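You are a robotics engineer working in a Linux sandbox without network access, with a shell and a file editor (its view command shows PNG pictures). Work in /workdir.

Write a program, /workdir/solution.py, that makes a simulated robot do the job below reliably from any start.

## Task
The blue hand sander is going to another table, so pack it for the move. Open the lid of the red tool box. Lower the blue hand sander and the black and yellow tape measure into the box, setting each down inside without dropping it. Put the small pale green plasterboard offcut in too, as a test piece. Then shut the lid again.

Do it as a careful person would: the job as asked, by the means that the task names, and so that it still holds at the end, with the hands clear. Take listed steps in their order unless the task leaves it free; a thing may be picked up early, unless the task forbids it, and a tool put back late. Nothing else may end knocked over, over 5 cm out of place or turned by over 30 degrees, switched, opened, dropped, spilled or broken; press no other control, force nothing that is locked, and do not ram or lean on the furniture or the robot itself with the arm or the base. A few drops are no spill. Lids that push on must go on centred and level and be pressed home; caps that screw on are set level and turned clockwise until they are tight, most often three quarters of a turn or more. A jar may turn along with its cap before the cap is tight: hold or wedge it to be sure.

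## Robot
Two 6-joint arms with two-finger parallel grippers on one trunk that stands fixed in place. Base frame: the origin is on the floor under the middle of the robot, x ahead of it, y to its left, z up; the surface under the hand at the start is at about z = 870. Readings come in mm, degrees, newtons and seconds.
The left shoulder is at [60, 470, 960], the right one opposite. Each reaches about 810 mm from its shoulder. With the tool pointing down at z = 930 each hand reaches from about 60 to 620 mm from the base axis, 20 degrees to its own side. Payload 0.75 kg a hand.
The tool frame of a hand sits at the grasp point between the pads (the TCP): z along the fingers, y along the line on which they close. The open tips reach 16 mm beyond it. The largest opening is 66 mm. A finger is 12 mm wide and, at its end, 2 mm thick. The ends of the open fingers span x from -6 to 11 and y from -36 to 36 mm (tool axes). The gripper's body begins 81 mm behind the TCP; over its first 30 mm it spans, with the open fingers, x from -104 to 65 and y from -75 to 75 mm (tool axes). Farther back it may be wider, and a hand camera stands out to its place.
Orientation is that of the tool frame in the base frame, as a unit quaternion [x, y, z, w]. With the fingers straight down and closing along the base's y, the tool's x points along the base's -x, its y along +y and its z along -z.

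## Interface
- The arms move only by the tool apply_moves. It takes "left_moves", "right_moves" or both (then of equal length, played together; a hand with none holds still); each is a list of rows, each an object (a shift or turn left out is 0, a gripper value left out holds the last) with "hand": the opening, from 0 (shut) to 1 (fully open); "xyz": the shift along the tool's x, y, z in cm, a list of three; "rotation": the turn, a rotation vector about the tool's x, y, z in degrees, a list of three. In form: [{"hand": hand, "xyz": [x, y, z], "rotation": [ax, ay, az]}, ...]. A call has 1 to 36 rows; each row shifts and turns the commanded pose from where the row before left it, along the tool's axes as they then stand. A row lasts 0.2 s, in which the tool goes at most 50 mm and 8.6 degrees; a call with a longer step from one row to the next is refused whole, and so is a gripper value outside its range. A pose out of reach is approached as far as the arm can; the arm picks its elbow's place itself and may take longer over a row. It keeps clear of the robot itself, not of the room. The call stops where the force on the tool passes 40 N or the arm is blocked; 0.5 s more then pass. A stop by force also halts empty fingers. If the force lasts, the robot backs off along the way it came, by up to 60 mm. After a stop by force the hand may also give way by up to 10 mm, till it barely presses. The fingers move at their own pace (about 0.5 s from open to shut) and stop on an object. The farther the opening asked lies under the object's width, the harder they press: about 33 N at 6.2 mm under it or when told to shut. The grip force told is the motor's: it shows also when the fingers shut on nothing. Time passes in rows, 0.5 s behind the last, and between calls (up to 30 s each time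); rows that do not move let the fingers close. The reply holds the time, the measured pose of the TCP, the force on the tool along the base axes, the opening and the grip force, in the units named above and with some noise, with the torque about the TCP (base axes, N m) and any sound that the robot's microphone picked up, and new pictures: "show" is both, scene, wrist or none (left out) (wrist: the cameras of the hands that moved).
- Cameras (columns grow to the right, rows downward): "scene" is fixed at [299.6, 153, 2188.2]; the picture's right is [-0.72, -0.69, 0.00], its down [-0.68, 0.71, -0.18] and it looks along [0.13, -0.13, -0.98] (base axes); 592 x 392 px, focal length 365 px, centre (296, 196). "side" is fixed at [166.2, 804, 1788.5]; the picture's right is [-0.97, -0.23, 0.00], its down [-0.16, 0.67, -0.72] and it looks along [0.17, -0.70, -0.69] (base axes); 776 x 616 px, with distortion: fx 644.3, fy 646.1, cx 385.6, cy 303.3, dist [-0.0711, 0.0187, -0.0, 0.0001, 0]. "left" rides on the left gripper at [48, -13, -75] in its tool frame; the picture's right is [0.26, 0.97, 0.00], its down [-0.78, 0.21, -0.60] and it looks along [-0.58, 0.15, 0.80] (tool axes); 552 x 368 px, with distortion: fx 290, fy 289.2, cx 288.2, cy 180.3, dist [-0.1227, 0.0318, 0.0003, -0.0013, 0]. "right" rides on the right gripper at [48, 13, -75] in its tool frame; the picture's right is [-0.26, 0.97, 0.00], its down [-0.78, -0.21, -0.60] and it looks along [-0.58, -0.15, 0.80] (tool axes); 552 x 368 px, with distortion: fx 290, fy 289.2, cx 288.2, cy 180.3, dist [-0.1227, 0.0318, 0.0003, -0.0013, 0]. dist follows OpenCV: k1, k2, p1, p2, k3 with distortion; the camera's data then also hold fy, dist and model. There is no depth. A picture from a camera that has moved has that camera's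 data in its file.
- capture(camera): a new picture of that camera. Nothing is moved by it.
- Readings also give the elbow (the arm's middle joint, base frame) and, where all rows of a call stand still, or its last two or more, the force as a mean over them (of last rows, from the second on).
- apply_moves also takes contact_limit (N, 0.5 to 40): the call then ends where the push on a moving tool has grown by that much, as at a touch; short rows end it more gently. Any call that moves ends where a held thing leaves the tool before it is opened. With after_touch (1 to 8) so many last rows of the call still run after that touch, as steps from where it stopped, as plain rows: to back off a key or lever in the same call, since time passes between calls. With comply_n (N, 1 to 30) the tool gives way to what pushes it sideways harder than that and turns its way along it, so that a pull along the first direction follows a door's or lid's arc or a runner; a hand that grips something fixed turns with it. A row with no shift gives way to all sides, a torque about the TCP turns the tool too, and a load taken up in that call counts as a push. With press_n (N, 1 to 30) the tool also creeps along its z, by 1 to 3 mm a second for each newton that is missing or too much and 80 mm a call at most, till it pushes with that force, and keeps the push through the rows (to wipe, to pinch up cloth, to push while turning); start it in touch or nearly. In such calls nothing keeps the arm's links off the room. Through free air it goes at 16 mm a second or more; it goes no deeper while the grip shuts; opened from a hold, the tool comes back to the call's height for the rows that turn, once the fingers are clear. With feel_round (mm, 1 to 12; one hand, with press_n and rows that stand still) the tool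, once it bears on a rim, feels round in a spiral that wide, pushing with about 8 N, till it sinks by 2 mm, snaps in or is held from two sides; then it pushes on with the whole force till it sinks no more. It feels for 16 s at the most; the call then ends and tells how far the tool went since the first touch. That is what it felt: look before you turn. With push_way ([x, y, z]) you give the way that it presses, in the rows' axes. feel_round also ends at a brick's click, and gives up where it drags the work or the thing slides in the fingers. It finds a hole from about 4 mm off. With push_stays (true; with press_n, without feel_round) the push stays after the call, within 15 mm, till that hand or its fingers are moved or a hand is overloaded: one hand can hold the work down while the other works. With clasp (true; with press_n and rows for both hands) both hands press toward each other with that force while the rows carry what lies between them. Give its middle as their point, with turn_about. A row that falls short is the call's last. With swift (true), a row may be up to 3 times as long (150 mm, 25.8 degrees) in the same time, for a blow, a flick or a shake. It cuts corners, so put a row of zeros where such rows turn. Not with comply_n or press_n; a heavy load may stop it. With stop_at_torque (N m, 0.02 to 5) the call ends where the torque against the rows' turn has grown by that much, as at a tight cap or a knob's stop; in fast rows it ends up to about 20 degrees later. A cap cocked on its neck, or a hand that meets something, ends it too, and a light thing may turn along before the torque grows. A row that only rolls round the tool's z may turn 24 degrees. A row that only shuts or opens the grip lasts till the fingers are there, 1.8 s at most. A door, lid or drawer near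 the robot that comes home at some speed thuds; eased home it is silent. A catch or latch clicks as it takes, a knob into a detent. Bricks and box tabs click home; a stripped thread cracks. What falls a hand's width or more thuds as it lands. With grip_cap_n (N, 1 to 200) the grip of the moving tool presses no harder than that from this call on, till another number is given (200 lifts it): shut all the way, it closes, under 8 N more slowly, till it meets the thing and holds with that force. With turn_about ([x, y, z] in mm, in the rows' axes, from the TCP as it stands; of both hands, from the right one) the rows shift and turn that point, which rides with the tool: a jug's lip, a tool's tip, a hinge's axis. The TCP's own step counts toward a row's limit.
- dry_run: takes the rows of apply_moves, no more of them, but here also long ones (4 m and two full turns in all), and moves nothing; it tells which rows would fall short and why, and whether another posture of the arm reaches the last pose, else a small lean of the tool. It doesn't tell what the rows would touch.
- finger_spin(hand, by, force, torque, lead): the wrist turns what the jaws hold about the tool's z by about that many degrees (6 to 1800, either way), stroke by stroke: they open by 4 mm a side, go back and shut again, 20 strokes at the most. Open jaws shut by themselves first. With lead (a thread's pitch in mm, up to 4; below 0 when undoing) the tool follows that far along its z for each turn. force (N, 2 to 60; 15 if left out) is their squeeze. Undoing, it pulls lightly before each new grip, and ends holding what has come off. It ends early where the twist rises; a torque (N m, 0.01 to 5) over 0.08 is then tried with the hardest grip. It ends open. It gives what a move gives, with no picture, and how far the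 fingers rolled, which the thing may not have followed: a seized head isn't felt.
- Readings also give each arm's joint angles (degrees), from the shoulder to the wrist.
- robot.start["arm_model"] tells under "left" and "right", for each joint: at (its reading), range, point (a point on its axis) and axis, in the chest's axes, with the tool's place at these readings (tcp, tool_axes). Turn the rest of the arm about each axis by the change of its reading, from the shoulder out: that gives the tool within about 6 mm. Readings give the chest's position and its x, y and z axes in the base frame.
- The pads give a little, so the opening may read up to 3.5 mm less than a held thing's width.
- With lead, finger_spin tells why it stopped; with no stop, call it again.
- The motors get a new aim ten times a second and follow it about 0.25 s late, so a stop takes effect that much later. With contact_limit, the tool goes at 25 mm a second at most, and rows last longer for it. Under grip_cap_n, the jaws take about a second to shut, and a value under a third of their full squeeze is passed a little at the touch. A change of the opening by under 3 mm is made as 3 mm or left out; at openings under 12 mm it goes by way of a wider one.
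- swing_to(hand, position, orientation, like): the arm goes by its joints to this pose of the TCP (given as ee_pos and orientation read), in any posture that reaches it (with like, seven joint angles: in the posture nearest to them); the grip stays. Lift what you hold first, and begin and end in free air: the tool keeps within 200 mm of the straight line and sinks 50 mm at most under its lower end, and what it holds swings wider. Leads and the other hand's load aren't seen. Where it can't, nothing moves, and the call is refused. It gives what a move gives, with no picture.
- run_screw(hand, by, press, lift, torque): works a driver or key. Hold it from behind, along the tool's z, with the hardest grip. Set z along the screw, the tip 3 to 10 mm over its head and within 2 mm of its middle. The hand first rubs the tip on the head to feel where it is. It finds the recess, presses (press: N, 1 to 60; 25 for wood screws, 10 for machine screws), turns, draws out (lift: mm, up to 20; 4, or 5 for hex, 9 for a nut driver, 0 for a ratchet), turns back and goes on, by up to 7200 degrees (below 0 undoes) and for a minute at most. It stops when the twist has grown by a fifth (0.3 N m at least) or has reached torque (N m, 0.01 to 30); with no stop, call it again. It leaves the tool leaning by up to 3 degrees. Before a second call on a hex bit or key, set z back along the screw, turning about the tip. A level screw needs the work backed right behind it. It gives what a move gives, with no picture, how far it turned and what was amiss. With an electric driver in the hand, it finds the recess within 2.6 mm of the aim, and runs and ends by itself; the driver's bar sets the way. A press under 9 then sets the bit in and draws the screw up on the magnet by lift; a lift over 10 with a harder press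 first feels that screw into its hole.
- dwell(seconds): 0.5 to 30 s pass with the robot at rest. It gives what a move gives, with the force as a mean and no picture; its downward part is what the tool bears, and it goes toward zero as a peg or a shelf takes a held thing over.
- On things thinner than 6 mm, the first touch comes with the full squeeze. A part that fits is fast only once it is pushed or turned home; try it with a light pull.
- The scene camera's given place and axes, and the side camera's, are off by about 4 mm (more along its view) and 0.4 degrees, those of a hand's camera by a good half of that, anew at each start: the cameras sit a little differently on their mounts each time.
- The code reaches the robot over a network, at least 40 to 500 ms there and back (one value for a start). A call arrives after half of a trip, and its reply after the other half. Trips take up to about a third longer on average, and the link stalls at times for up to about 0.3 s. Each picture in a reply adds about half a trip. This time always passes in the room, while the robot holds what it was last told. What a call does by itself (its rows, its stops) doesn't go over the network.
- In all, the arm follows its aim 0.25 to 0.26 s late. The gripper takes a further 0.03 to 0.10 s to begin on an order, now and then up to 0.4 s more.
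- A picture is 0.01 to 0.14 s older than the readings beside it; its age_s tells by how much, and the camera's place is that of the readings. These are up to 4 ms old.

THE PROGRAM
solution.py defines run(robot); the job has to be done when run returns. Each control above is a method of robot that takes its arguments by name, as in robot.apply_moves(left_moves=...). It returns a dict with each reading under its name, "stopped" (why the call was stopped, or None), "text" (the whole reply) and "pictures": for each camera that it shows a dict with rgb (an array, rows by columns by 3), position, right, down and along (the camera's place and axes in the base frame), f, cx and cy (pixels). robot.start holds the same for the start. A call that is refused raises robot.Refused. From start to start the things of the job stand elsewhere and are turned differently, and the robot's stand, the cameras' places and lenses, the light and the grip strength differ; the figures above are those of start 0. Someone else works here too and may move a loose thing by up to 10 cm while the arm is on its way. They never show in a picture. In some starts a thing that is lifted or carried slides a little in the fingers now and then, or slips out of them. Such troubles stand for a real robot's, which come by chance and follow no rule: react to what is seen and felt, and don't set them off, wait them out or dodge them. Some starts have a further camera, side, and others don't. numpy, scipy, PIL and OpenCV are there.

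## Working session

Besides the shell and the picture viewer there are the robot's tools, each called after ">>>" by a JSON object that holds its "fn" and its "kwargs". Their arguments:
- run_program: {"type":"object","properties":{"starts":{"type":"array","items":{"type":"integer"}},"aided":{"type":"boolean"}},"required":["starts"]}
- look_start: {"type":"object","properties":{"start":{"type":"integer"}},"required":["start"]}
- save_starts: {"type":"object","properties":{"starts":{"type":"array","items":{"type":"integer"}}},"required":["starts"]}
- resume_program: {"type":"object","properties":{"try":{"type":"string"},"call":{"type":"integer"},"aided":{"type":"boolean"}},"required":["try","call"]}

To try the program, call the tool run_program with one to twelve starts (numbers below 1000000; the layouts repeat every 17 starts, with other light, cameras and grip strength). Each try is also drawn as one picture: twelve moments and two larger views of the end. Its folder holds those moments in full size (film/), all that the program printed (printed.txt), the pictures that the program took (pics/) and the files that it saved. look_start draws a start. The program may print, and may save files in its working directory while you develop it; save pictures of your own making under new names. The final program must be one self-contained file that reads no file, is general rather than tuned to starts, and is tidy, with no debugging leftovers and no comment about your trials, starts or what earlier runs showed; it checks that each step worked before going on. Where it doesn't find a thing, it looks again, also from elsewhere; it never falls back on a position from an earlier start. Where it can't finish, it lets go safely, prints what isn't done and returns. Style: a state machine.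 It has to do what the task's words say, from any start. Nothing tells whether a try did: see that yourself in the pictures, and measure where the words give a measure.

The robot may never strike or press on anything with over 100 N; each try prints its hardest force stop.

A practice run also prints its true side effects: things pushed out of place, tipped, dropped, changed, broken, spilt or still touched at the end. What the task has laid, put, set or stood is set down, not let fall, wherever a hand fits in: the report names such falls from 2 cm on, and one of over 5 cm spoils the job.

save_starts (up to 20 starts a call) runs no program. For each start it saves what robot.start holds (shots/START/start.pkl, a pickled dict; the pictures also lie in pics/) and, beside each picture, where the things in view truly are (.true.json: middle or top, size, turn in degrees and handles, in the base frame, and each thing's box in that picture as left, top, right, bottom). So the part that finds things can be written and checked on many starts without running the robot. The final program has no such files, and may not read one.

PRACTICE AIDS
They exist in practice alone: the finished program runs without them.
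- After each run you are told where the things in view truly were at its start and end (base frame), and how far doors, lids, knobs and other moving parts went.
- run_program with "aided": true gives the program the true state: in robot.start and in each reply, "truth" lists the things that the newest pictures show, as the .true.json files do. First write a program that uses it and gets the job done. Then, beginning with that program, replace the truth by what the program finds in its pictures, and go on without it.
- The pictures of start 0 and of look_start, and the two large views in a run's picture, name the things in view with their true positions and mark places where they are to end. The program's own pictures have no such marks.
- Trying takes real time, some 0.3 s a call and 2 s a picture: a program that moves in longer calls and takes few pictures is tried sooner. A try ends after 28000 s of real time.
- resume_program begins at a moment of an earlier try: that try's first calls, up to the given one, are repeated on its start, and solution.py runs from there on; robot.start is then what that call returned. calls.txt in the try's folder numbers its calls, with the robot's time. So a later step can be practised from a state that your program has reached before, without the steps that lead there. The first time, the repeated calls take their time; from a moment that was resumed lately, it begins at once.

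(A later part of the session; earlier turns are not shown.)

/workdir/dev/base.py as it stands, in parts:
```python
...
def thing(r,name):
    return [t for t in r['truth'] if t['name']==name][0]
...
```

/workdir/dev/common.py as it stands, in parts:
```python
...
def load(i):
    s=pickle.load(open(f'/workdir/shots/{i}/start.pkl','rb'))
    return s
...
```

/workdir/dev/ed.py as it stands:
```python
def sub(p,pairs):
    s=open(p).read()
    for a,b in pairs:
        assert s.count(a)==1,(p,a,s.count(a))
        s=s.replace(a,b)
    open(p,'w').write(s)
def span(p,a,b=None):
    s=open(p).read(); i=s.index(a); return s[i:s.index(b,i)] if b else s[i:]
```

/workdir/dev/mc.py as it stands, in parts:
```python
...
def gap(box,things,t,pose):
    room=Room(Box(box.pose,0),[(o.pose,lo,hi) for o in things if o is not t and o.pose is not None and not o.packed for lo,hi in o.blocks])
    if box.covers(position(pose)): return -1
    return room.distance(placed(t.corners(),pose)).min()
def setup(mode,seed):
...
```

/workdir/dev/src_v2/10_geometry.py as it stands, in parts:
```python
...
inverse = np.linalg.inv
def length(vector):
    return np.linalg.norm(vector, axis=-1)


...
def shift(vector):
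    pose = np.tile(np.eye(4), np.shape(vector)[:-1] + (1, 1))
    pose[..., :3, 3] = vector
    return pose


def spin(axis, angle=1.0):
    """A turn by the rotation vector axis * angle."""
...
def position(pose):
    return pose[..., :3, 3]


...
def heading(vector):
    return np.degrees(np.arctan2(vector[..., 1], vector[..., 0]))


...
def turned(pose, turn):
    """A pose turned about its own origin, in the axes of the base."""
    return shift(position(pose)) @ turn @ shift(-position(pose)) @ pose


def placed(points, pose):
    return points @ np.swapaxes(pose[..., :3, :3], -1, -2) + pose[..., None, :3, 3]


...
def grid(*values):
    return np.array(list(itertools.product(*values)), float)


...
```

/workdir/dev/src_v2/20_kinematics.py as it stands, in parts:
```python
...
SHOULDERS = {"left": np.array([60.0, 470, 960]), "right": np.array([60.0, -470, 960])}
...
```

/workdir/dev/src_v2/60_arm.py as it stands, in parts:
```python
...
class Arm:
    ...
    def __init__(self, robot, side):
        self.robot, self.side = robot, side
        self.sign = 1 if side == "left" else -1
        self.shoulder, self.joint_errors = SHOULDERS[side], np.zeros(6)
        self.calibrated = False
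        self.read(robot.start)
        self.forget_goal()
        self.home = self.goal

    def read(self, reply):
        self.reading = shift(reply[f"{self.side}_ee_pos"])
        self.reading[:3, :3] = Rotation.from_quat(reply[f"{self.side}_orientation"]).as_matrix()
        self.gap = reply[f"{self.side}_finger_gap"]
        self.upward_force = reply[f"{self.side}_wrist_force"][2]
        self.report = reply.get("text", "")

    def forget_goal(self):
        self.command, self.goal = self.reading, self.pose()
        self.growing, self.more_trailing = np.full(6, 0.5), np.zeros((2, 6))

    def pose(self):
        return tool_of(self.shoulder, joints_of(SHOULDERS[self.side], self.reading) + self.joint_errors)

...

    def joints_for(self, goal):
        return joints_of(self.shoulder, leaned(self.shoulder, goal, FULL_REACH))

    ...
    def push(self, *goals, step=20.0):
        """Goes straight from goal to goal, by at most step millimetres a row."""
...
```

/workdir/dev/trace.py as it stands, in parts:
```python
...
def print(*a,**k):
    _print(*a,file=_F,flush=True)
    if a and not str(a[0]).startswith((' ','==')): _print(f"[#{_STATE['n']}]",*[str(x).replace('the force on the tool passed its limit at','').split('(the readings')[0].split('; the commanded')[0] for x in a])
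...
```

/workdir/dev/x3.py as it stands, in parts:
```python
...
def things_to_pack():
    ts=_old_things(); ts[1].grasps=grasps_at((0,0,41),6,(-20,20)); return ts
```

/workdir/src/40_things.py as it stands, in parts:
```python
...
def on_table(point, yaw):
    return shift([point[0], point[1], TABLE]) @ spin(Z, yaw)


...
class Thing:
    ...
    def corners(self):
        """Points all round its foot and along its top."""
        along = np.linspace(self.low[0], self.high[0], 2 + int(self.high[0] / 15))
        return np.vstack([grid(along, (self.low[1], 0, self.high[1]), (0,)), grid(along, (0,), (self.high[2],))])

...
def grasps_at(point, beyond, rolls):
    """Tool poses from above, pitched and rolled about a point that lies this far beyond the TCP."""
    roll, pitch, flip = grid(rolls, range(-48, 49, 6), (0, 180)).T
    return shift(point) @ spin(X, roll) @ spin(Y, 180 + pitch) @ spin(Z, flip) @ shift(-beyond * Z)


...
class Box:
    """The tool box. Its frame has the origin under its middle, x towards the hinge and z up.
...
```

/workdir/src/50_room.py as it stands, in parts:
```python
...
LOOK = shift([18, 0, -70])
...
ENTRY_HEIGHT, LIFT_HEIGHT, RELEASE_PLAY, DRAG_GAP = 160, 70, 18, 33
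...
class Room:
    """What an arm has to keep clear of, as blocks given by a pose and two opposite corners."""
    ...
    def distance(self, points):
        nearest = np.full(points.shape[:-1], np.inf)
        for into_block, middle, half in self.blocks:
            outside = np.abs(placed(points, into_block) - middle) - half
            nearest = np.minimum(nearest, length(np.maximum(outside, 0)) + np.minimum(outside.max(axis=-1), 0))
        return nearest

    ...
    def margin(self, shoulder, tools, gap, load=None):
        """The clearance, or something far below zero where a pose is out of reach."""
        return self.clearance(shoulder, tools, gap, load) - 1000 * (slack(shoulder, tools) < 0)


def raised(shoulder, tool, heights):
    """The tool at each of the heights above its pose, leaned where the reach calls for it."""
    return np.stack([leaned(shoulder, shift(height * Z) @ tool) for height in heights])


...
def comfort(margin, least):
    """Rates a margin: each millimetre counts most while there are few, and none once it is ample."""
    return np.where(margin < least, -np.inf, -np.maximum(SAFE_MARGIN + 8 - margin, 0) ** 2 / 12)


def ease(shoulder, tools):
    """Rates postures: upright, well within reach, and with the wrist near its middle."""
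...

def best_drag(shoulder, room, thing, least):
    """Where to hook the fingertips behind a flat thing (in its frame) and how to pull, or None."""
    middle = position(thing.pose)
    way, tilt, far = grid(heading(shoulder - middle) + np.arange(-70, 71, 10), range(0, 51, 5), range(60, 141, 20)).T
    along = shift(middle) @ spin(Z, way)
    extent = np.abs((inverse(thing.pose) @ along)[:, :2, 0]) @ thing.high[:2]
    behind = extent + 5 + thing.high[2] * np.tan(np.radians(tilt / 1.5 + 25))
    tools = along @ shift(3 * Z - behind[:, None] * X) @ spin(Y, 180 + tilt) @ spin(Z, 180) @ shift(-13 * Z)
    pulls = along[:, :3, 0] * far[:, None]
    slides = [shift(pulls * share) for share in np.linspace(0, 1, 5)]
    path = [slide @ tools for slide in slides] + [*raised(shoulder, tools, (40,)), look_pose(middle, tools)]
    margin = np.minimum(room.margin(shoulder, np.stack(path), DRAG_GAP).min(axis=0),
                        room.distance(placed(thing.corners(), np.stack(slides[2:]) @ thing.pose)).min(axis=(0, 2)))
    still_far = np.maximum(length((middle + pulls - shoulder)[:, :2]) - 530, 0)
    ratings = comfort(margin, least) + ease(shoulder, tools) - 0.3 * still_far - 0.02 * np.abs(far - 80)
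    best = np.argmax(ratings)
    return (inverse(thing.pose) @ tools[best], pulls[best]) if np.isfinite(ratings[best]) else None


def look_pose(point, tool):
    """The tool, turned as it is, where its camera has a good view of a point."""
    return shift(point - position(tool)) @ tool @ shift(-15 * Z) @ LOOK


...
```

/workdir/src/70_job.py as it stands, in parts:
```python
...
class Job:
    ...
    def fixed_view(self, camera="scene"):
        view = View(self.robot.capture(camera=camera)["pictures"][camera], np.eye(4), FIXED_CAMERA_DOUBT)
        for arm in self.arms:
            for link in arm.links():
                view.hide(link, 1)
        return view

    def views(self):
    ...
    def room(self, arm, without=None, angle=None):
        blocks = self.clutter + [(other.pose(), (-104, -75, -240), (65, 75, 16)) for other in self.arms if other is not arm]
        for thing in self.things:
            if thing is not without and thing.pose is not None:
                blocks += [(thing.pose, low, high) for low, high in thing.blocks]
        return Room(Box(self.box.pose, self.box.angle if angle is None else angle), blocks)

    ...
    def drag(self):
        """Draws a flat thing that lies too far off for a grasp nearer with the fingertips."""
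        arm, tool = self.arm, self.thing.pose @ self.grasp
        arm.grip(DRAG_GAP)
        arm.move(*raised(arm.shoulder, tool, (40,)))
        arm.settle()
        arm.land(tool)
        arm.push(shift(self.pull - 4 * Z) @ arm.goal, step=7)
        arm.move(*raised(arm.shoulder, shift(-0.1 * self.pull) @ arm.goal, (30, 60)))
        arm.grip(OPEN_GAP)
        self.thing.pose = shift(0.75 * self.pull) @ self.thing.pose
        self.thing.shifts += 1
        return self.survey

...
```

```bash
cd /workdir/dev; sed -n '/#54 /,/#103 /p' ../runs/019_start33/trace.txt | cut -c1-260; python3 - <<'E'
import pickle,numpy as np
log=[x for x in pickle.load(open('/workdir/runs/019_start33/log.pkl','rb'))[1] if x[0]!='state']
for n in (67,73,88,95):
    m,k,r=log[n-1]; print(n,len(k.get('right_moves',[])),r['right_joint angles'] if 'right_joint angles' in r else [x for x in r if 'joint' in x]); print(r['text'][:900])
E
```

```text
67 11 [0.6, 65.0, 0.0, 31.5, 0.2, 14.1, -1.1]
clock: 85.9
left_ee_pos: [295.3, 458.5, 1162.8]
left_orientation: [-0.037, 0.999, -0.014, 0.006]
left_wrist_force: [2.9, -0.1, 3.8]
left_ft_torque: [-0.02, 0.22, -0.05]
left_finger_gap: 66.0
left_gripper_force: 0.0
left_joint angles: [1.5, -20.6, 0.0, 91.0, 1.6, 108.8, 6.2]
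left_elbow: [9.9, 471.1, 1262.0]
right_ee_pos: [842.0, -461.4, 928.6]
right_orientation: [-0.01, 0.822, -0.001, 0.57]
right_wrist_force: [-34.8, 0.4, 2.0]
right_ft_torque: [-0.04, -0.13, 0.03]
right_finger_gap: 0.0
right_gripper_force: 0.0
right_joint angles: [0.6, 65.0, 0.0, 31.5, 0.2, 14.1, -1.1]
right_elbow: [357.0, -467.0, 1033.1]
right joints allow a turn about the tool's z of: [180.0, -170.0]
chest position: [-0.0, 0.1, 960.1]
chest axes: [[1.0, 0.0, 0.0], [0.0, 1.0, 0.0], [0.0, 0.0, 1.0]]
stops so far: 1, the hardest at 40 N
stopped in row 7 (right hand): the force on the tool passed its limit at 40 N (the read
73 8 [0.6, 62.5, 0.0, 36.1, -0.7, 12.7, -0.3]
clock: 93.2
left_ee_pos: [295.2, 458.4, 1162.5]
left_orientation: [-0.037, 0.999, -0.014, 0.006]
left_wrist_force: [2.1, 1.5, 2.8]
left_ft_torque: [-0.05, 0.13, -0.04]
left_finger_gap: 66.0
left_gripper_force: 0.0
left_joint angles: [1.5, -20.6, 0.0, 91.1, 1.6, 108.8, 6.2]
left_elbow: [9.9, 471.1, 1262.0]
right_ee_pos: [836.1, -462.0, 928.5]
right_orientation: [-0.011, 0.825, -0.003, 0.564]
right_wrist_force: [-37.9, -0.2, 1.2]
right_ft_torque: [-0.07, -0.29, 0.02]
right_finger_gap: 56.0
right_gripper_force: 0.1
right_joint angles: [0.6, 62.5, 0.0, 36.1, -0.7, 12.7, -0.3]
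right_elbow: [354.1, -467.0, 1046.0]
right joints allow a turn about the tool's z of: [180.0, -170.0]
chest position: [-0.0, 0.1, 960.1]
chest axes: [[1.0, 0.0, 0.0], [0.0, 1.0, 0.0], [0.0, 0.0, 1.0]]
stops so far: 2, the hardest at 40 N
stopped in row 3 (right hand): the force on the tool passed its limit at 40 N (the 
88 28 [-1.3, -16.0, 0.0, 90.0, 172.0, -104.6, 168.6]
clock: 122.3
left_ee_pos: [295.1, 458.4, 1162.7]
left_orientation: [-0.037, 0.999, -0.014, 0.007]
left_wrist_force: [1.0, 0.4, 0.2]
left_ft_torque: [-0.04, -0.02, -0.04]
left_finger_gap: 66.0
left_gripper_force: 0.0
left_joint angles: [1.5, -20.7, 0.0, 91.1, 1.6, 108.7, 6.2]
left_elbow: [9.9, 471.1, 1262.0]
right_ee_pos: [326.9, -503.0, 1149.7]
right_orientation: [-0.069, 0.995, -0.068, 0.006]
right_wrist_force: [13.4, -0.4, 10.2]
right_ft_torque: [-0.08, -0.29, 0.03]
right_finger_gap: 66.0
right_gripper_force: 0.1
right_joint angles: [-1.3, -16.0, 0.0, 90.0, 172.0, -104.6, 168.6]
right_elbow: [34.2, -468.9, 1265.1]
right hand out of reach, approached as far as the arm can: row 26 (row 26: joint 5 at its end (1 is at the shoulder); short by 13.0 mm and 3.0 degrees)
right joints allow a turn about the tool's z of: [0.0, -340.0]
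chest position: [-0.0, 0.1, 960.1]
chest axes: [[1.0, 0.0, 0.
95 2 [-1.4, -16.5, 0.0, 90.4, 172.8, -104.7, 169.0]
clock: 129.7
left_ee_pos: [295.1, 458.4, 1162.7]
left_orientation: [-0.037, 0.999, -0.014, 0.007]
left_wrist_force: [0.4, 0.5, 0.2]
left_ft_torque: [-0.03, 0.0, -0.01]
left_finger_gap: 66.0
left_gripper_force: 0.0
left_joint angles: [1.5, -20.7, 0.0, 91.1, 1.6, 108.7, 6.2]
left_elbow: [9.9, 471.1, 1262.0]
right_ee_pos: [324.2, -500.7, 1149.8]
right_orientation: [-0.066, 0.996, -0.062, 0.007]
right_wrist_force: [13.4, 1.0, 9.1]
right_ft_torque: [-0.1, -0.23, 0.03]
right_finger_gap: 66.0
right_gripper_force: 0.0
right_joint angles: [-1.4, -16.5, 0.0, 90.4, 172.8, -104.7, 169.0]
right_elbow: [32.1, -468.7, 1265.0]
right hand out of reach, approached as far as the arm can: row 1 (row 1: joint 5 at its end (1 is at the shoulder); short by 21.0 mm and 5.0 degrees)
right joints allow a turn about the tool's z of: [0.0, -340.0]
chest position: [-0.0, 0.1, 960.1]
chest axes: [[1.0, 0.0, 0.0], [0.
```

```bash
cd /workdir/dev && cat /tmp/mc_mov.txt | cut -c1-200; cat > p7.py <<'E'
from mc import *
sh=SHOULDERS['right']
def drag(room,t,mode,ways=range(-70,71,10),tilts=range(20,53,4),pulls=(0,),fars=(50,)):
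    middle=position(t.pose)
    way,tilt,turn,far=grid(heading(sh-middle)+np.array(ways),tilts,pulls,fars).T
    along=shift(middle)@spin(Z,way); loc=(inverse(t.pose)@along)
    ext=np.abs(loc[:,:2,0])@t.high[:2]
    if mode=='old': behind=ext+5+12*np.tan(np.radians(tilt/1.5+25))
    elif mode=='ext': behind=ext+7
    else:
        d=-loc[:,:2,0]; n=loc[:,:2,1]
        behind=np.max([((t.high[:2]-np.sign(d)*s*n)/(np.abs(d)+1e-9)).min(axis=1) for s in(-17.5,17.5)],axis=0)+7
    tools=along@shift(3*Z-behind[:,None]*X)@spin(Y,180+tilt)@spin(Z,180)@shift(-13*Z)
    p=(along@spin(Z,turn))[:,:3,0]*far[:,None]; sl=[shift(p*s) for s in (0,.5,1)]
    path=[s@tools for s in sl]+[*raised(sh,tools,(40,)),look_pose(middle,tools)]
    m=np.minimum(room.margin(sh,np.stack(path),DRAG_GAP).min(axis=0),room.distance(placed(t.corners(),np.stack(sl[1:])@t.pose)).min(axis=(0,2)))
    return m.max()
def grasp(room,t,offs=(0,),rolls=(0,),yaws=(0,)):
    G=np.concatenate([shift([o,0,3])@spin(Z,y)@grasps_at((0,0,0),13,rolls) for o in offs for y in yaws]); tools=t.pose@G
    way=np.stack([tools,tools@shift(-35*Z),tools@LOOK,*raised(sh,tools,(35,70))])
    return room.margin(sh,way,66).min(axis=0).max()
opts={'grasp':lambda r,t:grasp(r,t),'grasp off':lambda r,t:grasp(r,t,(-22,0,22)),'grasp off roll':lambda r,t:grasp(r,t,(-22,0,22),(-5,0,5)),'grasp off yaw':lambda r,t:grasp(r,t,(-22,0,22),(0,),(-12,0,12)),
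 'old':lambda r,t:drag(r,t,'old',fars=(60,)),'ext':lambda r,t:drag(r,t,'ext'),'ray':lambda r,t:drag(r,t,'ray'),'ray turn':lambda r,t:drag(r,t,'ray',pulls=(-30,0,30)),'ray short':lambda r,t:drag(r,t,'ray',fars=(30,))}
def case(s):
    g,j=setup('lay',s); t=j.things[2]
    while True:
        p=shift(spin(Z,g.uniform(0,360))[:3,0]*g.uniform(55,100))@turned(t.pose,spin(Z,g.uniform(-10,10)))
        if gap(j.box,j.things,t,p)>25: break
    t.pose=p; room=Room(j.box,[])
    return [*position(p)[:2],heading(p[:3,0]),length((position(p)-sh)[:2])]+[f(room,t) for f in opts.values()]
if __name__=='__main__':
    with mp.Pool(2) as P: A=np.array(P.map(case,range(510)))
    np.save('/tmp/A.npy',A); M=dict(zip(opts,A[:,4:].T)); r=A[:,3]
    for combo in (('grasp','old'),('grasp','ext'),('grasp','ray'),('grasp off','ray'),('grasp off roll','ray'),('grasp off yaw','ray'),('grasp off','ray turn'),('grasp off','ray short'),('grasp off roll','grasp off yaw','ray turn')):
        m=np.max([M[k] for k in combo],axis=0); print(combo,'fail%',[(m<x).mean().round(3)*100 for x in (5,-3)],'of r<700',[(m[r<700]<x).mean().round(3)*100 for x in (5,-3)])
    m=np.max([M[k] for k in ('grasp off','ray')],axis=0); print(A[m<5][:,:4].round()[np.argsort(r[m<5])][:14]); print((r>700).mean())
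E
time python3 p7.py
```

```text
5 ok box [437. -93.] 11 [422. 278.] 135 [ 539. -361.] -40 [ 660. -301.] -1 MOVEDt[ 578 -398] staget(57,95) drago120 stageo(35,67) open Ps(103,18) Pt(97,20) Po(89,22) shut
7 ok box [373. -96.] 0 [357. 278.] 46 [ 293. -351.] 26 [ 652. -472.] 26 open Ps(105,18) Pt(14,26,tip) MOVEDo[ 612 -506] Po(80,19) shut
41 ok box [ 373. -104.] -0 [355. 275.] 49 [ 296. -350.] 24 [ 656. -465.] 25 open Ps(100,18) staget(10,80,tip) Pt(99,22) MOVEDo[ 716 -495] stageo(42,42) Po(89,22) shut
57 ok box [466. -71.] 0 [444. 223.] -18 [ 444. -452.] -86 [ 640. -324.] -7 stageo(7,51) open MOVEDs[524 260] Ps(71,18) Pt(88,22) Po(89,22) shut
58 ok box [ 375. -100.] 0 [358. 276.] 44 [ 291. -350.] 26 [ 649. -471.] 27 open MOVEDs[336 227] Ps(53,18) Pt(15,26,tip) Po(78,16) shut
74 ok box [470. -69.] -0 [444. 230.] -13 [ 441. -454.] -82 [ 640. -331.] -11 stageo(7,48) open Ps(41,18) MOVEDt[ 456 -364] Pt(44,22) Po(89,22) shut
92 ok box [ 370. -100.] 0 [358. 276.] 49 [ 295. -349.] 22 [ 647. -469.] 26 open MOVEDs[359 370] Ps(123,18) staget(8,71,tip) Pt(99,22) Po(78,16) shut
107 ok box [437. -86.] 10 [415. 282.] 143 [ 541. -372.] -46 [ 666. -300.] -2 drago60 drago140 open Ps(98,18) MOVEDt[ 591 -331] Pt(29,16,tip) Po(80,21) shut
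108 ok box [464. -71.] 0 [450. 224.] -13 [ 440. -451.] -75 [ 644. -333.] -11 stageo(9,51) open Ps(39,18) Pt(92,22) MOVEDo[ 380 -666] Po(89,22) shut
109 ok box [ 372. -100.] 0 [360. 278.] 42 [ 293. -350.] 22 [ 650. -465.] 28 open Ps(98,18) Pt(17,26,tip) MOVEDo[ 690 -500] stageo(51,51) Po(89,22) shut
125 ok box [468. -74.] -0 [439. 219.] -21 [ 438. -453.] -84 [ 640. -329.] -7 stageo(8,47) open Ps(42,18) MOVEDt[ 393 -428] Pt(66,22) Po(89,22) shut
126 ok box [ 376. -101.] 1 [360. 272.] 38 [ 295. -350.] 25 [ 645. -472.] 23 open MOVEDs[418 244] Ps(67,18) Pt(16,26,tip) Po(89,22) shut
Counter({'ok': 136}) margins [ 7. 11. 16. 18.] time 11.5
Counter({'open': 136, 'shut': 136, 'stageo': 72, 'drag': 37, 'staget': 5})
('grasp', 'old') fail% [np.float64(15.299999999999999), np.float64(13.700000000000001)] of r<700 [np.float64(7.9), np.float64(6.4)]
('grasp', 'ext') fail% [np.float64(11.600000000000001), np.float64(8.799999999999999)] of r<700 [np.float64(4.5), np.float64(2.1)]
('grasp', 'ray') fail% [np.float64(10.4), np.float64(8.200000000000001)] of r<700 [np.float64(3.2), np.float64(1.9)]
('grasp off', 'ray') fail% [np.float64(9.4), np.float64(7.6)] of r<700 [np.float64(3.2), np.float64(1.9)]
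('grasp off roll', 'ray') fail% [np.float64(8.799999999999999), np.float64(7.1)] of r<700 [np.float64(3.2), np.float64(1.9)]
('grasp off yaw', 'ray') fail% [np.float64(8.4), np.float64(6.7)] of r<700 [np.float64(3.2), np.float64(1.9)]
('grasp off', 'ray turn') fail% [np.float64(9.2), np.float64(7.5)] of r<700 [np.float64(3.0), np.float64(1.7000000000000002)]
('grasp off', 'ray short') fail% [np.float64(9.4), np.float64(7.5)] of r<700 [np.float64(3.2), np.float64(1.7000000000000002)]
('grasp off roll', 'grasp off yaw', 'ray turn') fail% [np.float64(8.200000000000001), np.float64(6.5)] of r<700 [np.float64(3.0), np.float64(1.7000000000000002)]
[[ 502. -286.   62.  479.]
 [ 599. -232. -113.  590.]
 [ 606. -227. -115.  598.]
 [ 638. -258.   -3.  616.]
 [ 641. -244.    4.  623.]
 [ 647. -232.    5.  633.]
 [ 655. -240.   -9.  638.]
 [ 649. -223.   -6.  639.]
 [ 647. -208.  -10.  643.]
 [ 659. -230.   10.  645.]
 [ 669. -244.   -6.  650.]
 [ 684. -249.    5.  662.]
 [ 686. -215.    5.  676.]
 [ 703. -221.    2.  690.]]
0.08431372549019608
real	1m24.742s
user	2m41.637s
sys	0m4.868s
```

```bash
cd /workdir/dev && python3 - <<'E'
from ed import *
R='/workdir/src/50_room.py'; J='/workdir/src/70_job.py'; A='/workdir/src/60_arm.py'
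sub(R,[(span(R,'def best_drag','def look_pose'),'''def best_drag(shoulder, room, thing, least):
    """Where to hook the fingertips over the far edge of a flat thing (in its frame) and how to
    pull, or None."""
    middle = position(thing.pose)
    way, tilt, far = grid(heading(shoulder - middle) + np.arange(-70, 71, 10), range(0, 53, 4), range(50, 131, 20)).T
    along = shift(middle) @ spin(Z, way)
    ahead, aside = np.moveaxis((inverse(thing.pose) @ along)[:, :2, :2], 2, 0)
    to_sides = [(thing.high[:2] + np.sign(ahead) * aside * DRAG_GAP / k) / (np.abs(ahead) + 1e-9) for k in (2, -2)]
    behind = np.min(to_sides, axis=2).max(axis=0) + 8
    tools = along @ shift(3 * Z - behind[:, None] * X) @ spin(Y, 180 + tilt) @ spin(Z, 180) @ shift(-13 * Z)
    pulls = along[:, :3, 0] * far[:, None]
    slides = [shift(pulls * share) for share in np.linspace(0, 1, 5)]
    path = [slide @ tools for slide in slides] + [*raised(shoulder, tools, (40,)), look_pose(middle, tools)]
    margin = np.minimum(room.margin(shoulder, np.stack(path), DRAG_GAP).min(axis=0),
                        room.distance(placed(thing.corners(), np.stack(slides[2:]) @ thing.pose)).min(axis=(0, 2)))
    still_far = np.maximum(length((middle + pulls - shoulder)[:, :2]) - 540, 0)
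    ratings = comfort(margin, least) + ease(shoulder, tools) - 0.3 * still_far - 0.02 * np.abs(far - 80)
    best = np.argmax(ratings)
    return (inverse(thing.pose) @ tools[best], pulls[best]) if np.isfinite(ratings[best]) else None


''')])
sub(J,[('arm.push(shift(self.pull - 4 * Z) @ arm.goal, step=7)','''arm.push(shift(-7 * Z) @ arm.goal, shift(self.pull - 7 * Z) @ arm.goal, step=7)'''),
('shift(0.75 * self.pull) @ self.thing.pose','shift(self.pull) @ self.thing.pose'),
('''        for arm in self.arms:
            if length(position(arm.goal) - position(arm.home)) > 30:
''','''        for arm in self.arms:
            if arm.wrist_flipped:
                arm.swing_home()
            if length(position(arm.goal) - position(arm.home)) > 30:
''')])
sub(A,[('''        self.home = self.goal
''','''        self.home = self.goal
        self.home_posture = {name: robot.start[f"{side}_{key}"] for name, key in
                             (("position", "ee_pos"), ("orientation", "orientation"), ("like", "joint angles"))}
'''),
('''        self.report = reply''','''        self.wrist_flipped = reply[f"{self.side}_joint angles"][5] < 0
        self.report = reply'''),
('''    def joints_for(''','''    def swing_home(self):
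        self.read(self.robot.swing_to(hand=self.side, **self.home_posture))
        self.forget_goal()

    def joints_for(''')])
E
cat > p8.py <<'E'
from mc import *
import p7
sh=SHOULDERS['right']; t=things_to_pack()[2]
for box,p,y in ((on_table((437,-93),10.8),(708,-241),-5.7),(on_table((408,-3),8.8),(729,-362),-47.5)):
    t.pose=on_table(p,y); room=Room(Box(box,0),[])
    s=sh+((-2.9,-3.6,-1.1) if y>-10 else (5.3,1.5,-6.5))
    print([best_drag(s,room,t,l) is not None and best_drag(s,room,t,l)[1] for l in (5,-3,-10,-20)],p7.drag(room,t,'ray'))
E
python3 p8.py
```

```text
[False, False, array([-38.49, -31.91,   0.  ]), array([-38.49, -31.91,   0.  ])] 4.0679687713434305
[array([-129.98,    2.01,    0.  ]), array([-129.98,    2.01,    0.  ]), array([-129.98,    2.01,    0.  ]), array([-129.98,    2.01,    0.  ])] 18.471024538085658
```

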